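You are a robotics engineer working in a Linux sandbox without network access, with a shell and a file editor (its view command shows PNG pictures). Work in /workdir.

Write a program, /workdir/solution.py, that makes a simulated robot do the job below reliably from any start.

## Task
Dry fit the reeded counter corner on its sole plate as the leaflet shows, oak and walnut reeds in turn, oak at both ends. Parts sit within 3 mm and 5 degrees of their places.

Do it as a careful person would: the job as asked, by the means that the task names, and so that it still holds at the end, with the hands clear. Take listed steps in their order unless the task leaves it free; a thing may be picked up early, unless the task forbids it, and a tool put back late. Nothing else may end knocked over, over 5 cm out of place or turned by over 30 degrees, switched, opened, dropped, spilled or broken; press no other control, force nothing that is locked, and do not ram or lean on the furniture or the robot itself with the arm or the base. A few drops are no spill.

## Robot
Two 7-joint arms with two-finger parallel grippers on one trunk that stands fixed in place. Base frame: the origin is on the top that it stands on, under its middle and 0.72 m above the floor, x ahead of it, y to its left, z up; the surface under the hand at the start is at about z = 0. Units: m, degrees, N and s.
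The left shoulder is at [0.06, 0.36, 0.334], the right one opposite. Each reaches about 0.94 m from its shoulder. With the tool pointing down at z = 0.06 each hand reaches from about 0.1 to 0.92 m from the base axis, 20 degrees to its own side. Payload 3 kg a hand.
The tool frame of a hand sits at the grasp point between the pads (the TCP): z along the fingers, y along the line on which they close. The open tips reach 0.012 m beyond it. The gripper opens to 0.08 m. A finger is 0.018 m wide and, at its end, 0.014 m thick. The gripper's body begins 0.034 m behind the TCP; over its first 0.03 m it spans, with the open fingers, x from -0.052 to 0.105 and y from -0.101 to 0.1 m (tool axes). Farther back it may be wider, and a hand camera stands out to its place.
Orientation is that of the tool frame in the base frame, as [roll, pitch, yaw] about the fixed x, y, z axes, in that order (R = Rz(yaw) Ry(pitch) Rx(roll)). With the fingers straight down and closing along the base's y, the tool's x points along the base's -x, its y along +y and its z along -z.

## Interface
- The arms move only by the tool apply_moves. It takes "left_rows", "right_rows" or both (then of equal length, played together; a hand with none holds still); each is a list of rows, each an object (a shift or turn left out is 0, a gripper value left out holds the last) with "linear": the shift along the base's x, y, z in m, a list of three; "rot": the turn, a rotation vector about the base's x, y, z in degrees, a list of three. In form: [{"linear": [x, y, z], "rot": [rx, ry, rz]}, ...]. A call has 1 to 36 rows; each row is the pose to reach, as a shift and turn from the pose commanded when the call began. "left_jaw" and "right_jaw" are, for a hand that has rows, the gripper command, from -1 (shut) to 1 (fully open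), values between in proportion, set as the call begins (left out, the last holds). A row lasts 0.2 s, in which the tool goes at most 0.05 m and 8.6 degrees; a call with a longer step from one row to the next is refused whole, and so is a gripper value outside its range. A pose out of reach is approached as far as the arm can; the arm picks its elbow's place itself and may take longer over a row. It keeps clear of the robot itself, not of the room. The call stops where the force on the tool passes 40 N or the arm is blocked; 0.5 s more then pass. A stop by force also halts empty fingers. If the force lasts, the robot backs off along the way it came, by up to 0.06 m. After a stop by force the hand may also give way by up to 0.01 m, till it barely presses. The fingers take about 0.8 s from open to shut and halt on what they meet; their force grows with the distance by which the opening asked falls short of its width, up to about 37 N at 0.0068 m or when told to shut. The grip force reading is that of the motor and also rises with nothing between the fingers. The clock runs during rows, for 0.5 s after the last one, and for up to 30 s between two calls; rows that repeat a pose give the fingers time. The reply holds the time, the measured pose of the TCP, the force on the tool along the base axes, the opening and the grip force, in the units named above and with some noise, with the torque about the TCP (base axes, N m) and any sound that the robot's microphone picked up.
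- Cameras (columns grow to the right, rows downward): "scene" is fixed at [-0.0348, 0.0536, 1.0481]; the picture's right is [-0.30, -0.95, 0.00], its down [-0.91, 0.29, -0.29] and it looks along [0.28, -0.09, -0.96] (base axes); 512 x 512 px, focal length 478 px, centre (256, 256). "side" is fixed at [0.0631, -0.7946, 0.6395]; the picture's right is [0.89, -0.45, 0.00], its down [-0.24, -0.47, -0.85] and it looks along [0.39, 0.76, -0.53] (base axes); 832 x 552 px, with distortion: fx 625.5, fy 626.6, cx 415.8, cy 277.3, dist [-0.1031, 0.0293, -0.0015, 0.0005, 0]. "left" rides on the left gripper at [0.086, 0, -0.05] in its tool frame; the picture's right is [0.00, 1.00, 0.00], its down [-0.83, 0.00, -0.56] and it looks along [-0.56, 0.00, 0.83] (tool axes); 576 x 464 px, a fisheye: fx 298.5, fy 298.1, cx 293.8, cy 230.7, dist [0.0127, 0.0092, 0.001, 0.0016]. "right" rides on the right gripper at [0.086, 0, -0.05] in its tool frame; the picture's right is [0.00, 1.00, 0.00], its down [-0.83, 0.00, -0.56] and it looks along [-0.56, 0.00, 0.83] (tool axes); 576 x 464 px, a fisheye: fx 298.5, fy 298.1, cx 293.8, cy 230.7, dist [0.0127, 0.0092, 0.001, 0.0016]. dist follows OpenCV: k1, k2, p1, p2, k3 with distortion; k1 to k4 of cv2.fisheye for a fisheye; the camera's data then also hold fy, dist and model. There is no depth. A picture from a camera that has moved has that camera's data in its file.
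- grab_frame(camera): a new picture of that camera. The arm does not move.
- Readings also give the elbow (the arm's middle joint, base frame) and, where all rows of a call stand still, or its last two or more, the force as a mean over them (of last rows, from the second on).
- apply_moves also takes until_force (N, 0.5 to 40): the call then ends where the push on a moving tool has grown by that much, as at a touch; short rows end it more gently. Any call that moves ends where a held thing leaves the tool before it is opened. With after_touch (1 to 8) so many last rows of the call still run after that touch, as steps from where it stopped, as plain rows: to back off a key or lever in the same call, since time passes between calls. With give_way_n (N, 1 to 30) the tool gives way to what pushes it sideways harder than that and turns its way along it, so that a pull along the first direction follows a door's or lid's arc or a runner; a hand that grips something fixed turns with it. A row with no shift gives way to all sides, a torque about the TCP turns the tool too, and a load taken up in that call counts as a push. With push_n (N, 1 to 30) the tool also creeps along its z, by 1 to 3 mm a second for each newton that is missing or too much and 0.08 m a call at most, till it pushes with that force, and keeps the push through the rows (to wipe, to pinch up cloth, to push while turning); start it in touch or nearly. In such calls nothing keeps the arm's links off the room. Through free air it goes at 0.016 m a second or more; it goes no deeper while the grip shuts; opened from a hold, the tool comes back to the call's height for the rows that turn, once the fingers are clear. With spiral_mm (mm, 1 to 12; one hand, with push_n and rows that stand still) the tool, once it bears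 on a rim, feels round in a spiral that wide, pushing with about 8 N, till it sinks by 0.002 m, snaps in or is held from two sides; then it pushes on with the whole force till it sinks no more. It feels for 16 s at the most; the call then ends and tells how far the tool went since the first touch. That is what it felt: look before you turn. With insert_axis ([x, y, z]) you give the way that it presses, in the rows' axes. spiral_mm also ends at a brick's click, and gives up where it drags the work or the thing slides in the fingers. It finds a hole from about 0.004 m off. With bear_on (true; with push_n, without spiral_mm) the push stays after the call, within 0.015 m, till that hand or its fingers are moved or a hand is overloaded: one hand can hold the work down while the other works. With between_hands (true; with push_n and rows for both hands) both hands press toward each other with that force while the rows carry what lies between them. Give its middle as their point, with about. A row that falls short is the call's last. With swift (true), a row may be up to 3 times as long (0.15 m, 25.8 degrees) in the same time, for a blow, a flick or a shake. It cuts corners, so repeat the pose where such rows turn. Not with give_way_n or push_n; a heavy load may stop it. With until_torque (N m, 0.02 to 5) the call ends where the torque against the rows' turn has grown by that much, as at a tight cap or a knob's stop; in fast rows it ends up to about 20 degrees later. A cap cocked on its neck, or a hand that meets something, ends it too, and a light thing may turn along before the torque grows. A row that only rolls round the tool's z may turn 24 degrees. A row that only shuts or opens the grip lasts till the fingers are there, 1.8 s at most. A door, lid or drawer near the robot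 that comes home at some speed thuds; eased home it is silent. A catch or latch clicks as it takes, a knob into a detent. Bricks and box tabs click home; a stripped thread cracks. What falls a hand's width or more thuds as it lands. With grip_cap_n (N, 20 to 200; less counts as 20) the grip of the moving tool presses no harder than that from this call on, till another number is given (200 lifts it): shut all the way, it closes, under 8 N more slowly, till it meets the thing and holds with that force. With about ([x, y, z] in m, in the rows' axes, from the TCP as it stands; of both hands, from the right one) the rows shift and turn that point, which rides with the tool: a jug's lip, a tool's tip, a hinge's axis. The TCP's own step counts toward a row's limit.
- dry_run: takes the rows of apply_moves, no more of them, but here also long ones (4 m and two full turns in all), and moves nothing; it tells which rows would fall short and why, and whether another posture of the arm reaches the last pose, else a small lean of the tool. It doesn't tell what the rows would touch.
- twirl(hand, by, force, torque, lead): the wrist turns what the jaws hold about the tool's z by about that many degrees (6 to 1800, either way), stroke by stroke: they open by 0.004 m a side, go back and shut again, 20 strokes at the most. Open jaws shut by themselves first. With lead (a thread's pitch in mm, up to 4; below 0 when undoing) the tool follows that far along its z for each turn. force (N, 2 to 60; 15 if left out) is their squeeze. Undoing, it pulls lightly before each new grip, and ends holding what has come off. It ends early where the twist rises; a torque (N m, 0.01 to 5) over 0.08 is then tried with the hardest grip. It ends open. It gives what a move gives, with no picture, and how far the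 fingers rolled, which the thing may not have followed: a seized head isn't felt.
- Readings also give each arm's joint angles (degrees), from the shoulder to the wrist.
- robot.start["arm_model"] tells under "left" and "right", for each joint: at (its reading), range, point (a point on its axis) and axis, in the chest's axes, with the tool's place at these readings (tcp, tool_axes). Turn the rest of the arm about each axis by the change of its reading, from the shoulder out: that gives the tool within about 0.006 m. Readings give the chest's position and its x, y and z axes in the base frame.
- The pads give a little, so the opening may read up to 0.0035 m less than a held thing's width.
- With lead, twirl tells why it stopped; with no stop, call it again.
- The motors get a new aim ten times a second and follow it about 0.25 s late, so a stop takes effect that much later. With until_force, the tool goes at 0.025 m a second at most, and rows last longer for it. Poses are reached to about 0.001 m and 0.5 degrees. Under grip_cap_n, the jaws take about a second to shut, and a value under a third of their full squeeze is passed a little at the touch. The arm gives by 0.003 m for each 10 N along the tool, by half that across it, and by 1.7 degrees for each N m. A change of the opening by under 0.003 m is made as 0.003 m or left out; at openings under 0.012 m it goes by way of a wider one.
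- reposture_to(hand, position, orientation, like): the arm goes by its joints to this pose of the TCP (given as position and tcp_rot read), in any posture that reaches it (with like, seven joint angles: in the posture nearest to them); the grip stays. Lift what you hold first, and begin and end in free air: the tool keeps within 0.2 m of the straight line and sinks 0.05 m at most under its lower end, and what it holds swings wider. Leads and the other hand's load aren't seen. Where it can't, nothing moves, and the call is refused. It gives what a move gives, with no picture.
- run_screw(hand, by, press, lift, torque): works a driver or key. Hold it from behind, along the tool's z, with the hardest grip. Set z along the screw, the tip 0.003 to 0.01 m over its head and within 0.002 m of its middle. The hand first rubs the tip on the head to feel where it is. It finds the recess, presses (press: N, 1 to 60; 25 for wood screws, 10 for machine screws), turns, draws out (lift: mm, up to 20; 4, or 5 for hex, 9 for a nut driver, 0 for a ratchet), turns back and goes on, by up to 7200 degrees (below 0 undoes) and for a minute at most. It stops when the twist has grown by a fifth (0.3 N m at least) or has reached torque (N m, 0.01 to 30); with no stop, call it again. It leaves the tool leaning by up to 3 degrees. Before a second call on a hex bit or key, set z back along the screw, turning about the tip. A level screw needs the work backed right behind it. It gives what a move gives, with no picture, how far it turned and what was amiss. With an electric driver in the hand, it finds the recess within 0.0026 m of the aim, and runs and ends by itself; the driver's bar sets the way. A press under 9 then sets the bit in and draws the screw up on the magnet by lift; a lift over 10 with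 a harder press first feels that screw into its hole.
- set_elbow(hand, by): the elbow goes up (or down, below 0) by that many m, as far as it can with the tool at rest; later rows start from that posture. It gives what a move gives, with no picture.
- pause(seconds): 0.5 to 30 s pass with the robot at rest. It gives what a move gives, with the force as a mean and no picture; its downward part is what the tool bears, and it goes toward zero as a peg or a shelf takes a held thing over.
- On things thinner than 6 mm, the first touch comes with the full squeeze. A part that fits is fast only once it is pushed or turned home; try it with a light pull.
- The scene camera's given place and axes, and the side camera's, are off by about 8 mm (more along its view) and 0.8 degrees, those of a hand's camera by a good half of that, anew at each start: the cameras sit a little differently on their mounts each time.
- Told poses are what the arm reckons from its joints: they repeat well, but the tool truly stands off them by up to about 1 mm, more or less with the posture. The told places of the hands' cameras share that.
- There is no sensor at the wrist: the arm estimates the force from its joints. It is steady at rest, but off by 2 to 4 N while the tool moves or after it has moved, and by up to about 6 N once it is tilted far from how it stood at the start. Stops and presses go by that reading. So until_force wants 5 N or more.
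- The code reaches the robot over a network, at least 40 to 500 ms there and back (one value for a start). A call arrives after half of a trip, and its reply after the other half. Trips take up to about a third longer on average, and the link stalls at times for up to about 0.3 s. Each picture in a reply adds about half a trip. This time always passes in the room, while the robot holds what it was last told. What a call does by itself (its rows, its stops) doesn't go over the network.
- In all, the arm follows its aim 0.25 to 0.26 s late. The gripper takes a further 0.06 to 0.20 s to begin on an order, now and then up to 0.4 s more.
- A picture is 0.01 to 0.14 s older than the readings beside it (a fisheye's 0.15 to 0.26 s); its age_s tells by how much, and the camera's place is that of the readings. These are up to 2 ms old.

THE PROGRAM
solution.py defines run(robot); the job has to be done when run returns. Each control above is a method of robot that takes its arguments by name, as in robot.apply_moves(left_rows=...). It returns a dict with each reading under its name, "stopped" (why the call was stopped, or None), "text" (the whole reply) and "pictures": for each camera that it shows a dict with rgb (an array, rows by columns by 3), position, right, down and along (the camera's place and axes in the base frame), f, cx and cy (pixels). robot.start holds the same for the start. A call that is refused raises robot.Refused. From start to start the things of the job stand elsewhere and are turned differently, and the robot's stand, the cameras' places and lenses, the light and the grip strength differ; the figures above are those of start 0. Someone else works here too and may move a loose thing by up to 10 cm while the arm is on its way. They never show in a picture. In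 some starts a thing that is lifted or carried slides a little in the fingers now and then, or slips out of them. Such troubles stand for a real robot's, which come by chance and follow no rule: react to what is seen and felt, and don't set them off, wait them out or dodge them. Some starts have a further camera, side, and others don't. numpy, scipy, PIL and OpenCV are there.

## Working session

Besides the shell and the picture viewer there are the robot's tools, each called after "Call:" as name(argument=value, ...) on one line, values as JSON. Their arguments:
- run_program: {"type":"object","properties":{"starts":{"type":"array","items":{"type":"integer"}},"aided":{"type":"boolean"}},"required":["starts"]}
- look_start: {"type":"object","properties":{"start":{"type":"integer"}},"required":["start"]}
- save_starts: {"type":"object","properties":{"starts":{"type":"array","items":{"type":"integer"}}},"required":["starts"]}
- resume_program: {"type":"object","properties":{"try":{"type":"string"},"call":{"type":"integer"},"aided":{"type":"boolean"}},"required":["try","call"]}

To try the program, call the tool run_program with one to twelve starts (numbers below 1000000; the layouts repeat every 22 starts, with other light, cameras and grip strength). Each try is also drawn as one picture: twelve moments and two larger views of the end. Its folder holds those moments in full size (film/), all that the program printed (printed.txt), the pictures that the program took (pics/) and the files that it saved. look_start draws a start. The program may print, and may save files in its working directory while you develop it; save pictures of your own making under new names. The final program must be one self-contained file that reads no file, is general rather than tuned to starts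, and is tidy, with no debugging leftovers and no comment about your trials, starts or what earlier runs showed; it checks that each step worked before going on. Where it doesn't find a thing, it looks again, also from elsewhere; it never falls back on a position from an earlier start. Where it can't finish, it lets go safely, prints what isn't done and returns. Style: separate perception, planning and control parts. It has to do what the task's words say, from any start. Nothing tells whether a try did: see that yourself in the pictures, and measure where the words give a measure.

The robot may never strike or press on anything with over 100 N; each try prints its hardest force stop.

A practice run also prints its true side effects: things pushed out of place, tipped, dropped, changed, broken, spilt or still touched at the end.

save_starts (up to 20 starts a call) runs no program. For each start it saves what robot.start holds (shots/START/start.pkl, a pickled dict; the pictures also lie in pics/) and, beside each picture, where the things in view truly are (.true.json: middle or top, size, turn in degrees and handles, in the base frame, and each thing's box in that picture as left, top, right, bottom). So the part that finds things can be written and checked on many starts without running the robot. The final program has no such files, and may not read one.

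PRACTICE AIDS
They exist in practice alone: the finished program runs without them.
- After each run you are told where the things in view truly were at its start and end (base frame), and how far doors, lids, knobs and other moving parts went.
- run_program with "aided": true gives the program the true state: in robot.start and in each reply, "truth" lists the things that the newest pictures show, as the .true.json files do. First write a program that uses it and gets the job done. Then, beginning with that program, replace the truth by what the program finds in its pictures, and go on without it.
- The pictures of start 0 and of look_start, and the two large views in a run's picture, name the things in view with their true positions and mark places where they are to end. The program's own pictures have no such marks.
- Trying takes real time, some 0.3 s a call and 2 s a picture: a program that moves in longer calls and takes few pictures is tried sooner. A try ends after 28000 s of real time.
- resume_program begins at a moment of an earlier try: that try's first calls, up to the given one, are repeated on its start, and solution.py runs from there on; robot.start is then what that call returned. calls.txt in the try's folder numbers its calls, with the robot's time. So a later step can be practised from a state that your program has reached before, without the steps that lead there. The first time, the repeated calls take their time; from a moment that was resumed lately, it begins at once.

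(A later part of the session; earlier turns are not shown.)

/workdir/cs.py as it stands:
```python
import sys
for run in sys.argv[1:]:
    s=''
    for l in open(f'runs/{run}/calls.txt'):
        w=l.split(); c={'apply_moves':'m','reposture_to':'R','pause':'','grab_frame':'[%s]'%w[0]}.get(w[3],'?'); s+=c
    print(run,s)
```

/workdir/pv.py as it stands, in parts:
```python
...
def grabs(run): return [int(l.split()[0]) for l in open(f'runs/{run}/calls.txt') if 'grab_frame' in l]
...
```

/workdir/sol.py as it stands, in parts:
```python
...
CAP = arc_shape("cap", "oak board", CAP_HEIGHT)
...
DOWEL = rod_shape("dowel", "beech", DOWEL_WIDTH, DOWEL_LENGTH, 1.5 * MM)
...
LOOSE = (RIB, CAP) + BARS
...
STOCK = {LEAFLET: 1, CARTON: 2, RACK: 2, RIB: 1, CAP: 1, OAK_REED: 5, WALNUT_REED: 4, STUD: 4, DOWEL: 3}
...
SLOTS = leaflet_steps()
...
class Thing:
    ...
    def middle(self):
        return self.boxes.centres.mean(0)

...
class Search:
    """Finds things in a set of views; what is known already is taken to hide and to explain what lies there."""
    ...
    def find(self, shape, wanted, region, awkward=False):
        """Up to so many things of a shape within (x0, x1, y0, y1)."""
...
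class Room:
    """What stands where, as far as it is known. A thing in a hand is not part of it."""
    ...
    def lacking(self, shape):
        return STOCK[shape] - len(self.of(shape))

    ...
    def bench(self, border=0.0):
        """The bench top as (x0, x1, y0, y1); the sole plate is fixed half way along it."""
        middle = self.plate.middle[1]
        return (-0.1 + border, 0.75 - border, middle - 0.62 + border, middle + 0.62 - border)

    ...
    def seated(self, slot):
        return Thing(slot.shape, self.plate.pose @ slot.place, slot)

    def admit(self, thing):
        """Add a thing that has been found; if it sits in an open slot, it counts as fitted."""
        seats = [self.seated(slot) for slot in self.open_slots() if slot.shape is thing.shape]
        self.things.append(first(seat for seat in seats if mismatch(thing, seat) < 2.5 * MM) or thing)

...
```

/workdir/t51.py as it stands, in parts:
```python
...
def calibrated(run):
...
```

```bash
cd /workdir && python3 cs.py 036_start112 036_start166 036_start160 036_start159 036_start128 && cat src/70_job.py
```

```text
036_start112 mmRR[6]R[9]R[12]RR[16]RRRR[22]R[25]RR[29]R[32]R[35]RR[39]RRR[44]R[47]R[50]R[53]RRR[58]RRR[63]R[66]R[69]R[72]m[75]mmmm[81]RRm[86]mmm[91]RRR[96]m[99]mmmmRm[107]mmmmmm[115]R[118]m[121]mmmmRR[129]RR[133]R[136]R[139]Rm[143]m[146]mmmmRRm[155]mmmmmm[163]RRR[168]m[171]mmmmRm[179]mmmmmm[187]R[190]m[193]mmmmRm[201]mmm[206]RR[210]m[213]mmmmRRm[222]mmm[227]R[230]m[233]mmmmRm[241]mmmmmm[249]RRRR[255]m[258]mmmmm[265]Rmm[270]mmmmmm[278]R[281]m[284]mmmmRm[292]mmmmmmmmRm[304]m[307]mmmmRm[315]mmmmmmmmRm[327]m[330]mmmmRm[338]mmmmmmmmRRR[351]m[354]mmmmRm[362]mmmmmmmmRm[374]m[377]mmmmRm[385]mmmmmmmmRRRRm[400]m[403]mmmmRm[411]mmmmmmmmRm[423]m[426]mmmmRRR[435]R[438]R[441]R[444]RRRm[450]m[453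]mmmmRm[461]mmmmmmmmRRRm[475]m[478]mmmmRm[486]mmmmmmmmmm[498]mmmmmmmmR[509]R[512]R[515]R[518]R[521]R[524]RR[528]R[531]R[534]RR[538]RR[542]R[545]RR[549]R[552]R[555]RRR[560]RRR[565]R[568]RR[572]R[575]R[578]R[581]R[584]R[587]RR[591]R[594]R[597]RR[601]RRR[606]R[609]RR[613]R[616]R[619]RRR[624]RRR[629]R[632]RR[636]R[639]R[642]R[645]R[648]R[651]RR[655]R[658]R[661]RRR[666]RR[670]R[673]RR[677]R[680]R[683]RRR[688]RR[692]R[695]RR[699]R[702]R[705]R[708]R[711]R[714]RR[718]R[721]R[724]RRR[729]RRR[734]R[737]RR[741]R[744]R[747]RR[751]RR[755]R[758]R
036_start166 mmRR[6]R[9]R[12]RR[16]RRRR[22]R[25]RR[29]R[32]R[35]RR[39]RRR[44]R[47]R[50]R[53]R[56]RRR[61]R[64]R[67]R[70]m[73]mR[77]R[80]R[83]R[86]R[89]m[92]mmmmRm[100]mmm[105]RRRm[111]m[114]mmmm[120]mRm[125]mmm[130]RRR[135]m[138]mmmmRRm[147]mmmmmm[155]RR[159]m[162]mmmmRm[170]mmmmmmmm[180]RRR[185]m[188]mmmmRm[196]mmmmmm[204]RRR[209]m[212]mmmmRm[220]mmmmmm[228]R[231]m[234]mmmm[240]Rmm[245]mmmmmm[253]R[256]m[259]mmmmRm[267]mmmmmmmmRm[279]m[282]mmmmRm[290]mmmmmmmmRm[302]m[305]mmmmRm[313]mmmmmmmmmmmmmmmmmmmmmmmmmmmmmmR[346]R[349]R[352]R[355]R[358]m[361]mmmmRm[369]mmmmmmmmRRR[382]m[385]mmmmRm[393]mmmmmmmmRm[405]m[408]mmmmRm[416]mmmmmmmmRm[428]m[431]mmmmRm[439]mmmmmmmmRm[451]m[454]mmmmRm[462]mmmmmmmmRRRRm[477]m[480]mmmmRm[488]mmmmmmmmRRRm[502]m[505]mmmmRm[513]mmmmmmmmRm[525]m[528]mmmmRm[536]mmmmmm[544]RRm[549]m[552]mmmmmRRm[562]mmmmmm[570]RRRm[576]m[579]mmmmRm[587]mmmmmm[595]RR[599]R[602]R[605]R[608]R[611]R[614]RR[618]R[621]R[624]RRR[629]RRR[634]R[637]RR[641]R[644]R[647]RRR[652]RR[656]R[659]RR[663]R[666]R[669]R[672]R[675]R[678]RR[682]R[685]R[688]RR[692]RR[696]R[699]RR[703]R[706]R[709]RR[713]RR[717]R[720]RR[724]R[727]R[730]R[733]R[736]R[739]RR[743]R[746]R[749]RRR[754]RR[758]R[761]RR[765]R[768]R[771]RR[775]RR[779]R[782]RR[786]R[789]R[792]R[795]R[798]R[801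]RR[805]R[808]R[811]RR[815]RR[819]R[822]RR[826]R[829]R[832]RRR[837]RRR[842]R[845]R
036_start160 mmRR[6]R[9]R[12]RR[16]RRRR[22]R[25]RR[29]R[32]R[35]RR[39]RRR[44]R[47]R[50]R[53]R[56]RR[60]R[63]RR[67]R[70]m[73]mmmmRm[81]mmm[86]RRR[91]m[94]mR[98]R[101]R[104]R[107]R[110]m[113]mmmmmm[121]R[124]R[127]R[130]R[133]R[136]m[139]mmmmmm[147]R[150]R[153]R[156]R[159]R[162]m[165]mmmmmm[173]R[176]R[179]R[182]R[185]R[188]m[191]mmmmRm[199]mmmmmm[207]RR[211]m[214]mmmmRm[222]mmmmmm[230]RRR[235]m[238]mmmmRm[246]mmmmmm[254]R[257]m[260]mmmmRm[268]mmmmmm[276]R[279]m[282]mmmm[288]Rmm[293]mmmmmm[301]R[304]m[307]mmmmRm[315]mmmmmmmmRR[327]m[330]mmmmRm[338]mmmmmmmmRm[350]m[353]mmmmRm[361]mmmmmmmmRm[373]m[376]mmmmRm[384]mmmmmmmmRm[396]m[399]mmmmRm[407]mmmmmmmmRm[419]m[422]mmmmRm[430]mmmmmmmmRm[442]m[445]mmmmRm[453]mmmmmmmmRm[465]m[468]mmmmRm[476]mmmmmmmmRm[488]m[491]mmmmRm[499]mmmmmmmmRm[511]m[514]mmmmRm[522]mmmmmm[530]R[533]m[536]mmmmRm[544]mmmmmm[552]RRRm[558]m[561]mmmmRm[569]mmmmmm[577]RRRm[583]m[586]mmmm[592]mRRmm[599]mmmmmm[607]RR
036_start159 mmRR[6]R[9]R[12]RR[16]RRRR[22]R[25]RR[29]R[32]R[35]RR[39]RRR[44]R[47]R[50]R[53]R[56]RR[60]R[63]RRR[68]RRR[73]m[76]mmmmmm[84]RRR[89]R[92]R[95]R[98]R[101]m[104]mmmmmm[112]RRR[117]R[120]R[123]R[126]RRRm[132]m[135]mmmm[141]mRRm[147]mmm[152]R[155]m[158]mmmmRRm[167]mmmmmmmm[177]RR[181]m[184]mmmmRm[192]mmmmmm[200]R[203]m[206]mmmmRm[214]mmmmmm[222]RRR[227]m[230]mmmmRm[238]mmmmmm[246]R[249]m[252]mmmmm[259]Rmm[264]mmmmmm[272]R[275]m[278]mmmmRm[286]mmmmmmmmRm[298]m[301]mmmmRm[309]mmmmmmmmRm[321]m[324]mmmmRm[332]mmmmmmmmRR[344]m[347]mmmmRm[355]mmmmmmmmRm[367]m[370]mmmmRm[378]mmmmmmmmRm[390]m[393]mmmmRm[401]mmmmmmmmRm[413]m[416]mmmmRm[424]mmmmmmmmRm[436]m[439]mmmmRm[447]mmmmmmmmRm[459]m[462]mmmmRm[470]mmmmmmmmRm[482]m[485]mmmmRm[493]mmmmmm[501]RRRm[507]m[510]mmmmRm[518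]mmmmmm[526]R[529]m[532]mmmmRm[540]mmmmmm[548]RRR[553]m[556]mmmm[562]Rmm[567]mmmmmm[575]RR
036_start128 mmRR[6]R[9]R[12]RR[16]RRRR[22]R[25]RR[29]R[32]R[35]RR[39]RRR[44]R[47]R[50]R[53]R[56]RR[60]R[63]R[66]R[69]m[72]mmmmRm[80]mmm[85]RRR[90]m[93]mmmmmm[101]RRR[106]R[109]R[112]R[115]RRRR[121]m[124]mmmmmm[132]RR[136]R[139]R[142]R[145]R[148]m[151]mmmmm[158]RRR[163]m[166]mmmmRRm[175]mmmmmm[183]RRR[188]m[191]mmmmRm[199]mmmmmm[207]RRR[212]m[215]mmmmRm[223]mmmmmm[231]R[234]m[237]mmmmRm[245]mmmmmm[253]R[256]m[259]mmmmm[266]Rmm[271]mmmmmm[279]R[282]m[285]mmmmRm[293]mmmmmmmmRm[305]m[308]mmmmRm[316]mmmmmmmmRm[328]m[331]mmmmRm[339]mmmmmmmmRm[351]m[354]mmmmRm[362]mmmmmmmmRR[374]m[377]mmmmRm[385]mmmmmmmmRm[397]m[400]mmmmRm[408]mmmmmmmmRm[420]m[423]mmmmRm[431]mmmmmmmmRm[443]m[446]mmmmRm[454]mmmmmmmmRm[466]m[469]mmmmRm[477]mmmmmmmmRm[489]m[492]mmmmRm[500]mmmmmm[508]R[511]m[514]mmmmRm[522]mmmmmmmmmm[534]R[537]m[540]mmmmRm[548]mmmmmm[556]R[559]m[562]mmmm[568]Rmm[573]mmmmmm[581]R
# =============================================================================
# The job
# =============================================================================

class Job:
    """Works through the leaflet's steps and picks up again after mishaps."""

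    # The effort, in steps, that may be spent on one part, and what a survey counts for.
    PATIENCE, SURVEY_EFFORT = 40, 6

    def __init__(self, robot):
        self.robot, self.room = robot, Room()
        self.rig = Rig(robot, self.room)
        self.scout, self.fitter = Scout(self.rig, self.room), Fitter(self.rig, self.room)
        self.planner = Planner(self.room, lambda hand, obstacles: self.rig.space(self.rig.arms[hand], obstacles))
        self.arm = self.rig.arms["left"]
        self.effort = self.detours = self.setbacks = self.written_off = 0
        self.doubt = None

    def _forgive(self):
        """Let the hands try again where they have failed."""
        for arm in self.rig.arms.values():
            arm.barred.clear()

    def _survey(self):
        """Look over the bench; parts that this brings no trace of are not sought again before they are due."""
        missing = self.room.missing()
        self.effort += self.SURVEY_EFFORT
        self._forgive()
        self.scout.survey()
        if self.room.surveyed and self.room.missing() >= missing:
            self.written_off = self.room.missing()

    def _deliver(self, placing):
        if self.fitter.deliver(self.arm, placing):
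            self.detours, self.setbacks = self.detours + 1, 0

    def _unload(self, to_slot):
        """Find a place for a load whose plan has failed."""
        arm = self.arm
        placing = self.setbacks < 6 and self.planner.placing(arm.hand, arm.load, arm.opening, to_slot)
        if placing:
            self._deliver(placing)
        else:
            self.doubt, self.setbacks = self.fitter.let_down(arm), 0

    def _carry_out(self, move):
        self.arm = self.rig.arms[move.hand]
        if move.placing is None:
            self.detours += 1
            self.fitter.push(self.arm, move)
        elif self.fitter.fetch(self.arm, move):
            self.setbacks = 0
            self._deliver(move.placing)

    def _step(self):
        """Do what is most pressing."""
        self.arm.rise()
        if self.arm.load:
            self._unload(to_slot=self.setbacks < (1 if self.arm.load.shape in ARCS else 2))
        elif self.doubt is not None:
            place, self.doubt = self.doubt, None
            self.scout.look_around(place)
        else:
            move = self.room.missing() <= self.written_off and self.planner.next_move(self.arm.hand, self.detours)
            if move:
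                self._carry_out(move)
            else:
                self._survey()

    def _attempt(self, action, *arguments):
        """Do something; after a mishap, note where to look again."""
        try:
            action(*arguments)
        except (Mishap, self.robot.Refused) as mishap:
            print(f"Setback: {mishap}.")
            self.setbacks += 1
            if getattr(mishap, "place", None) is not None:
                self.doubt = mishap.place

    def work(self):
        for arm in self.rig.arms.values():
            self._attempt(arm.glide, (raised(arm.tool, max(0.0, 0.38 - arm.tool[2, 3])), 0.2))
        fewest = len(SLOTS)
        while self.room.open_slots() and self.effort < self.PATIENCE:
            self.effort += 1
            self._attempt(self._step)
            if len(self.room.open_slots()) < fewest:
                fewest, self.effort, self.detours = len(self.room.open_slots()), 0, 0
                self.written_off = min(self.written_off, self.room.missing())
                self._forgive()

    def withdraw(self):
        """Set down what is still held and take the hands clear."""
        for _ in range(8):
            self._attempt(self.arm.rise)
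            if self.arm.load:
                self._attempt(self._unload, False)
        for arm in self.rig.arms.values():
            self._attempt(self.rig.rest, arm)

    def report(self):
        undone = [slot.shape.name for slot in self.room.open_slots()]
        print("Not fitted: " + ", ".join(undone) + "." if undone else "The corner is dry fitted.")


def run(robot):
    job = Job(robot)
    try:
        job.work()
    finally:
        job.withdraw()
        job.report()
```

View /workdir/runs/036_start112/film.png

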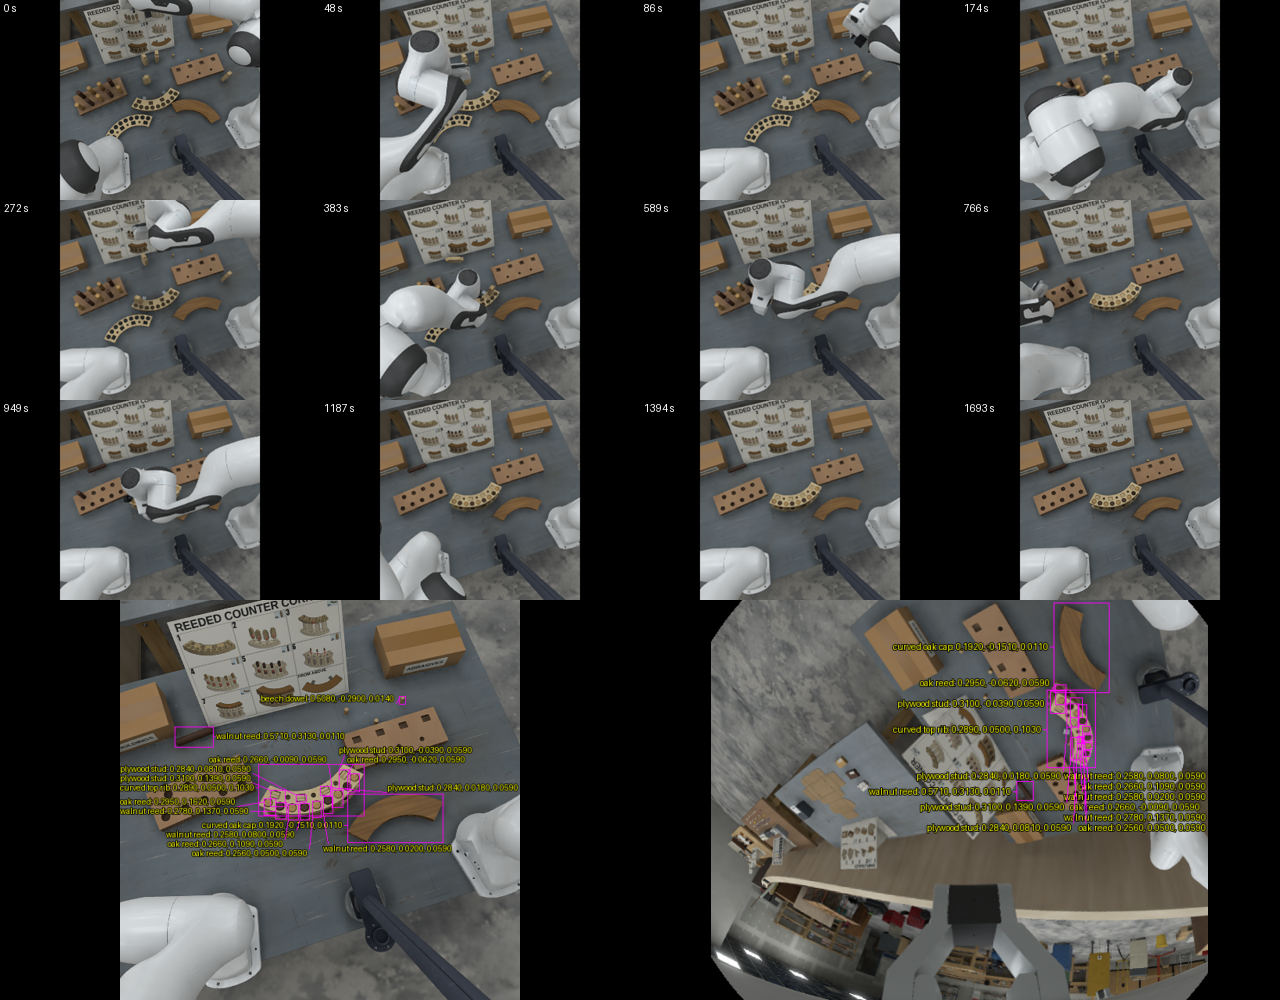

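View /workdir/runs/036_start166/film.png

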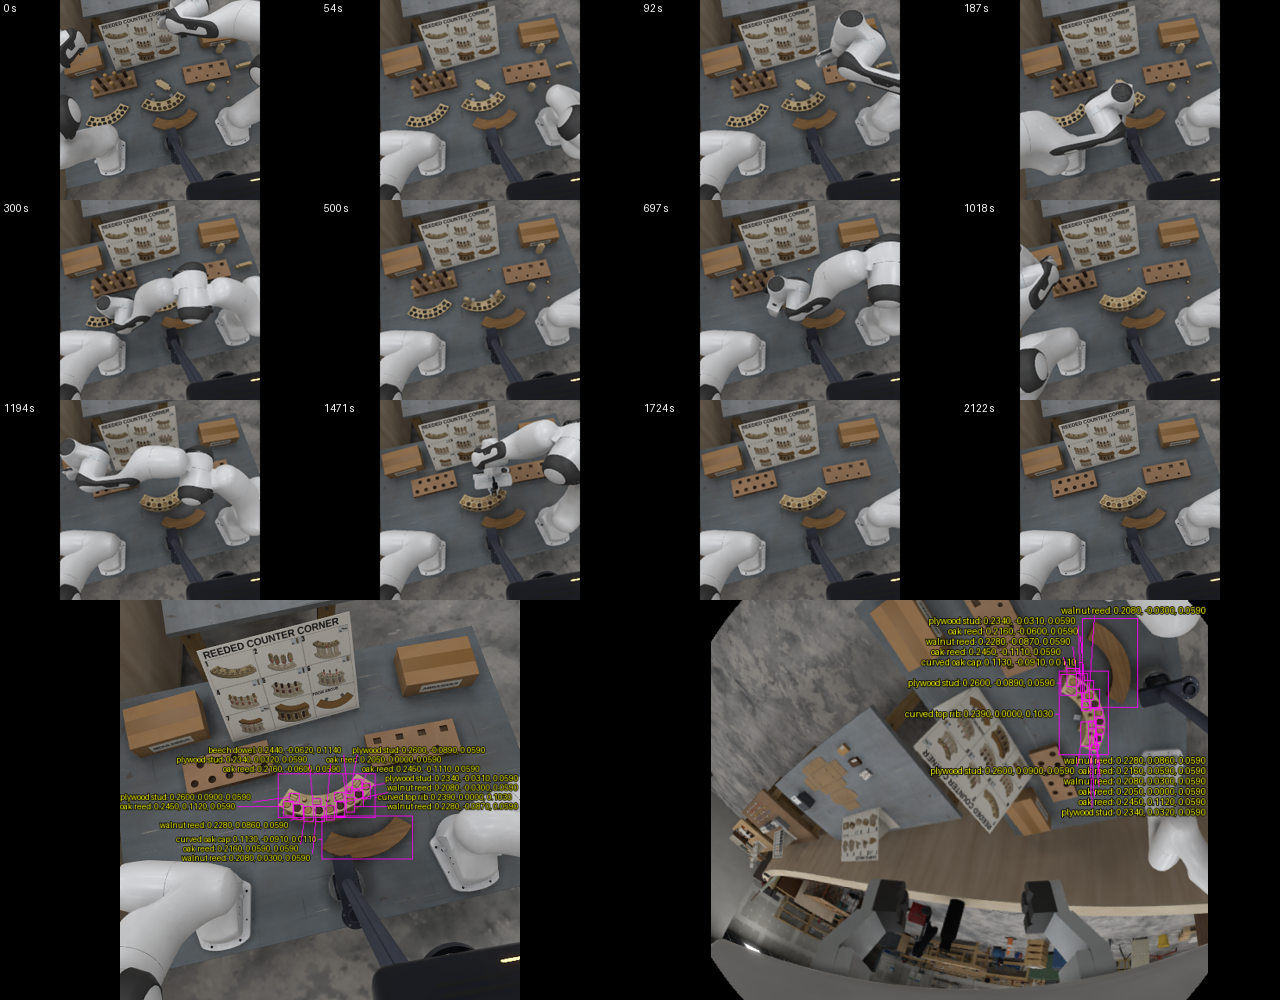

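```bash
cd /workdir && cat t51.py | head -40; ls src; sed -n 1,400p src/5*_plan*.py 2>/dev/null | grep -n "class Planner" ; grep -n "class Planner" src/*; nproc
```

```text
from pv import *
def calibrated(run):
    f=f'v/cal_{run}.pkl'; P=pics(run); G=grabs(run); L={}
    def V(n,opening=0.08):
        _,c,fn=P[G.index(n)]; p=pic(fn); L.setdefault(c,Lens(p)); v=View(p,L[c],opening,CAMERA_POST); v.hand=c; v.no=n; return v
    views=[V(n) for n in G[:18]]
    if os.path.exists(f): plate,err=pickle.load(open(f,'rb'))
    else:
        plate=Search(views[:12],[]).rough_plate((0.05,0.7,-0.6,0.6))
        fits=[calibrate([v for v in views if v.hand==h],plate,Boxes()) for h in HANDS]
        print([round(x.support,2) for x in fits]); plate=between(fits[0].pose,fits[1].pose,.5); err={h:L[h].error for h in HANDS}
        pickle.dump((plate,err),open(f,'wb'))
    for h in HANDS: L[h].error=err[h]
    return V,Thing(PLATE,plate)
if __name__=='__main__':
    V,plate=calibrated('032_start83'); room=Room([plate],True)
    room.things+= [room.seated(s) for s in SLOTS if s.shape not in (DOWEL,CAP)]
    D=[room.seated(s) for s in SLOTS if s.shape is DOWEL]; B=boxes_of(room.things)
    for n in (552,597,644):
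        v=V(n,0.052)
        for d in D:
            fr=(1*MM,1*MM,3*MM,1.5,1.5,1.5)
            h,p=(fit_pose([v],d.at(raised(d.pose,z)),B,fr,3*MM) for z in (0,d.slot.entry))
            ray=unit(d.middle-v.eye)
            print(n,d.middle.round(3),is_seated(v,d,B),'%.2f/%d %.2f'%(h.support,h.count,p.support),'mis %.1f'%(mismatch(d,d.at(h.pose))/MM),'slope %.0f'%np.degrees(np.arccos(-ray[2])),'dist %.2f'%length(d.middle-v.eye))
    G=grabs('032_start83'); print([n for n in G if n>1100])
00_geometry.py
10_models.py
20_perception.py
30_search.py
35_room.py
40_motion.py
50_transfer.py
60_control.py
70_job.py
src/50_transfer.py:313:class Planner:
2
```

```bash
cd /workdir && f=$(grep -l "class Planner" src/*); sed -n "/^class Planner/,\$p" $f
```

```text
class Planner:
    """Chooses which part to move next, by which hand and grip, and where to."""

    def __init__(self, room, space_for):
        self.room, self.space_for = room, space_for
        self.hands = HANDS
        self.within_reach = set()

    def _placing(self, space, room, load, width, goal_sets, limit):
        """The best way to set a load down, within the first set of goals that offers an easy one."""
        best = None
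        for goals in goal_sets(room, load):
            options = []
            for goal in goals:
                tool, drop = goal.pose @ inverse(load.pose), goal.slot.drop if goal.slot else 0.0
                for gap, berth, cost in APPROACHES[1:3] if tool[2, 2] < 0.1 else ():
                    opening = min(JAW_OPEN, width + 2 * gap)
                    short = max(0.0, shortfall(tool, load, width, opening, berth, space.obstacles))
                    if short <= drop:
                        cost += short / (drop + MM) + (load.shape is DOWEL) * max(0.0, lean_of(tool) - 45) / 15
                        options.append((cost - 0.6, raised(tool, short), goal, opening))
                        break
            for cost, tool, goal, opening in sorted(options, key=lambda option: option[0]):
                if best and best.cost < cost + 0.1:
                    break
                reach = space.descent(tool, rise_for(tool, load) + DROOP * is_lopsided(load), limit)
                if reach and (not best or cost + reach.cost < best.cost):
                    best = Placing(goal, opening, reach, cost + reach.cost)
            if best and best.cost < 1.5:
                break
        return best

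    def _transfer(self, room, thing, goal_sets, limit):
        """The best move that carries a thing to one of the goals for less than a limit."""
        rest = room.without(thing)
        spaces = {hand: self.space_for(hand, rest.obstacles()) for hand in self.hands}
        best, placings = None, {}
        for grip in clear_grips(room, thing, limit):
            if grip.rough and goal_sets is slot_goals:
                continue
            for rank, (hand, space) in enumerate(spaces.items()):
                key, cost = (hand, grip.load.pose.round(4).tobytes()), grip.cost + 0.3 * rank
                if placings.get(key, True) is None or cost + (placings[key].cost if key in placings else 0) >= limit:
                    continue
                reach = space.descent(grip.tool, rise_for(grip.tool, grip.load), limit)
                if reach and key not in placings:
                    placings[key] = self._placing(space, rest, grip.load, grip.width, goal_sets, limit)
                if reach and placings[key] and cost + reach.cost + placings[key].cost < limit:
                    best = Move(thing, grip, hand, reach, placings[key])
                    limit = cost + reach.cost + placings[key].cost - 0.2
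            if grip.cost >= limit:
                break
        return best

    def _to_bench(self, thing, limit, avoid=Boxes(), ignored=()):
        """A move that sets a thing down somewhere else, upright if that can be done."""
        def elsewhere(lying, room, load):
            for goals in bench_goals(room, load, lying, avoid):
                yield [goal for goal in goals if mismatch(goal, thing) > 30 * MM]

        return first(self._transfer(self.room.without(*ignored), thing, partial(elsewhere, lying), limit)
                     for lying in sorted({False, thing.lying}))

    def _pushing(self, room, thing, push, limit):
        """The move that makes a push, if a hand has room for it."""
        obstacles = room.without(thing).obstacles()
        for grip in push.grips:
            tools = push.track(grip.tool)
            for hand in self.hands if is_free(tools, grip.opening, obstacles) else ():
                space = self.space_for(hand, obstacles)
                reach, end = (space.descent(tool, rise_for(tool), limit) for tool in tools[[0, -1]])
                if reach and end and np.abs(reach.joints - end.joints).max() < 1.5:
                    return Move(thing, grip, hand, reach, push=push)
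        return None

    def _freeing(self, room, thing, berth, around, limit):
        """A move that pushes a thing to where a plain grip keeps a berth from the boxes around."""
        spaces = [self.space_for(hand, around) for hand in self.hands]
        plain = sorted(all_grips(thing), key=lambda grip: grip.cost + lean_of(grip.tool) / 20)[:16]

        def frees(push, grip):
            tool, opening = push.slide @ grip.tool, min(JAW_OPEN, grip.width + 2 * berth)
            return (PALM.placed(tool).landing(around, berth) < 0
                    and shortfall(tool, grip.load, grip.width, opening, berth, around) <= 0
                    and any(space.descent(tool, 0.15, 3.0) for space in spaces))

        return first(self._pushing(room, thing, push, limit) for push in pushes(room, thing)
                     if any(frees(push, grip) for grip in plain))

    def _push_moves(self, thing, limit):
        """Pushes, or None for each that can't be made, that bring a thing to where it can be taken: with ample
        room, with just enough, after a second push, or once the other loose things are gone."""
        room = self.room
        obstacles = room.without(thing).obstacles()
        for berth in (14 * MM, 6 * MM):
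            yield self._freeing(room, thing, berth, obstacles, limit)
        for push in pushes(room, thing):
            moved = thing.at(push.slide @ thing.pose)
            if self._freeing(Room(room.others(thing) + [moved], True), moved, 10 * MM, obstacles, limit):
                yield self._pushing(room, thing, push, limit)
        yield self._freeing(room, thing, 8 * MM, room.without(*room.loose()).obstacles(), limit)

    def _push(self, thing, limit):
        """A move that pushes a thing, if it lies flat on the bench, toward where it can be taken."""
        flat = lean_of(thing.pose) > 80 if thing.shape in BARS else lean_of(thing.pose) < 5
        if flat and not is_covered(self.room, thing) and thing.boxes.lowest().min() < 5 * MM:
            return first(self._push_moves(thing, limit))
        return None

    def _unblock(self, thing, limit):
        """A move that takes another loose thing out of a thing's way."""
        others = [other for other in self.room.loose() if other is not thing]
        move = (self._transfer(self.room.without(*others), thing, slot_goals, limit)
                or self._to_bench(thing, limit, ignored=others))
        if not move:
            return None
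        load, goal = move.grip.load, move.placing.goal
        swept = hand_with(load).placed([move.grip.tool] + [goal.pose @ inverse(load.pose)] * bool(goal.slot))
        blockers = [other for other in others if swept.landing(other.boxes, 6 * MM) > 2 * MM]
        return first(self._to_bench(other, limit, swept) or self._push(other, limit) for other in blockers)

    def _make_room(self, thing):
        """A move that takes one of the loose things that lie near a thing well away from it."""
        yard = Boxes.around(thing.middle[None], np.array([0.15]))
        near = [other for other in self.room.loose() if other is not thing and yard.gap(other.boxes) < -30 * MM]
        return first(self._to_bench(other, AWKWARD, yard) for other in near)

    def _will_be_shut_in(self, thing):
        """Whether the growing corner will leave too little room to take a thing that lies close to it."""
        gap = thing.boxes.gap(self.room.plate.boxes, 0.15)
        if gap >= 0.15 or thing in self.within_reach:
            return False
        later = self.room.when_due(thing.shape)
        spaces = [self.space_for(hand, later.without(thing).obstacles()) for hand in self.hands]
        if gap > 8 * MM and any(space.descent(grip.tool, rise_for(grip.tool, grip.load), 3.0)
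                                for grip in clear_grips(later, thing, 2.5) for space in spaces):
            self.within_reach.add(thing)
        return thing not in self.within_reach

    def _remedy(self, thing, limit, detours):
        """A move that makes a thing easier to take; each detour in a row tries another kind first."""
        remedies = [self._to_bench, self._unblock] + [self._push] * (limit >= HARD)
        return first(remedy(thing, limit) for remedy in (remedies[::-1] if detours % 3 == 2 else remedies))

    def _moves(self, detours):
        """Moves, or None for each that can't be made, in the order of their merit."""
        room = self.room
        loose = sorted(room.loose(), key=lambda thing: thing.boxes.gap(room.plate.boxes, 0.6) - thing.lying)
        due = [thing for thing in loose if thing.shape is room.next_slots()[0].shape]
        urgent = list(filter(self._will_be_shut_in, loose)) if detours < 8 else []
        for things in [[thing] for thing in urgent if thing not in due] + [[t for t in urgent if t in due], due]:
            for limit in (EASY + detours / 2, AWKWARD + detours / 2, HARD):
                for thing in filter(due.__contains__, things):
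                    yield self._transfer(room, thing, slot_goals, limit)
                for thing in things:
                    yield self._remedy(thing, limit, detours)
            yield from (self._to_bench(thing, LAST_RESORT) for thing in things if thing.shape is CAP)
        yield from map(self._make_room, due)

    def next_move(self, busy, detours):
        """The next move, or None. `busy` is the hand at work; after detours, more awkward moves will do."""
        self.hands = sorted(HANDS, key=lambda hand: hand != busy)
        move = first(self._moves(detours))
        if move and move.placing:
            self.within_reach.add(move.placing.goal)
        return move

    def placing(self, hand, load, width, to_slot):
        """How to set down what a hand holds, as it holds it: in its slot if that is asked for, else on the bench."""
        space = self.space_for(hand, self.room.obstacles())
        choices = ([slot_goals] * (to_slot and not is_lopsided(load)) + [bench_goals]
                   + [partial(bench_goals, lying=True)] * (load.shape in BARS))
        return first(self._placing(space, self.room, load, width, goal_sets, limit)
                     for goal_sets in choices for limit in (EASY, HARD))
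```

```bash
cd /workdir && cat > t80.py <<'E'
from t51 import *
import sys,time
run=sys.argv[1]; first_,last=int(sys.argv[2]),int(sys.argv[3])
t=time.time()
V,plate=calibrated(run); room=Room([plate],True); G=grabs(run)
views=[V(n) for n in G[:18]]
s=Search(views,room.things)
for sh in STOCK:
    if sh not in LOOSE:
        for th in s.find(sh,room.lacking(sh),room.bench(),False): room.admit(th)
print('fixed',[(t_.shape.name,t_.middle.round(3)) for t_ in room.things],time.time()-t,flush=True)
if '112' in run:
    sl=[s for s in SLOTS if s.shape not in (DOWEL,CAP)]
    parts=[room.seated(s) for s in sl]
    parts=[p for p in parts if not (p.shape is WALNUT and p.middle[1]<-0.03)] if 'WALNUT' in globals() else parts
else:
    parts=[room.seated(s) for s in SLOTS if s.shape is not CAP]
room.things+=parts
views=[V(n,0.08 if '166' in run else 0.03) for n in G if first_<=n<=last]
print(len(views),[(sh.name,room.lacking(sh)) for sh in STOCK],room.bench())
s=Search(views,room.things)
for aw,sh in itertools.product((False,True),STOCK):
    if room.lacking(sh) and sh in LOOSE:
        for th in s.find(sh,room.lacking(sh),room.bench(),aw): print('found',aw,sh.name,th.middle.round(3),flush=True); room.admit(th)
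pickle.dump([(t_.shape.name,t_.pose,SLOTS.index(t_.slot) if t_.slot else None) for t_ in room.things],open(f'v/room_{run}.pkl','wb'))
print(time.time()-t)
E
(OMP_NUM_THREADS=1 timeout 170 python3 t80.py 036_start112 509 549 > o1.txt 2>&1 &  OMP_NUM_THREADS=1 timeout 170 python3 t80.py 036_start166 599 637 > o2.txt 2>&1; wait); cat o1.txt o2.txt
```

```text
[np.float64(1.0), np.float64(0.99)]
fixed [('sole plate', array([0.285, 0.049, 0.012])), ('leaflet', array([0.659, 0.057, 0.133])), ('carton', array([0.654, 0.48 , 0.035])), ('carton', array([ 0.654, -0.391,  0.035])), ('rack', array([ 0.397, -0.233,  0.013])), ('rack', array([0.403, 0.329, 0.013]))] 22.44686484336853
13 [('leaflet', 0), ('carton', 0), ('rack', 0), ('top rib', 0), ('cap', 1), ('oak reed', 0), ('walnut reed', 0), ('stud', 0), ('dowel', 3)] (-0.1, 0.75, np.float64(-0.5706453410995606), np.float64(0.6693546589004394))
found False cap [ 0.195 -0.152  0.011]
found False dowel [ 0.507 -0.291  0.014]
found False dowel [ 0.52  -0.123  0.014]
found False dowel [ 0.462 -0.194  0.014]
27.53984236717224
[np.float64(1.0), np.float64(0.99)]
fixed [('sole plate', array([0.236, 0.   , 0.012])), ('leaflet', array([0.601, 0.039, 0.133])), ('carton', array([0.607, 0.43 , 0.035])), ('carton', array([ 0.605, -0.44 ,  0.035])), ('rack', array([0.427, 0.269, 0.013])), ('rack', array([ 0.372, -0.295,  0.013]))] 19.441745281219482
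12 [('leaflet', 0), ('carton', 0), ('rack', 0), ('top rib', 0), ('cap', 1), ('oak reed', 0), ('walnut reed', 0), ('stud', 0), ('dowel', 0)] (-0.1, 0.75, np.float64(-0.6196611805848253), np.float64(0.6203388194151747))
found False cap [ 0.11  -0.09   0.011]
22.713500499725342
```

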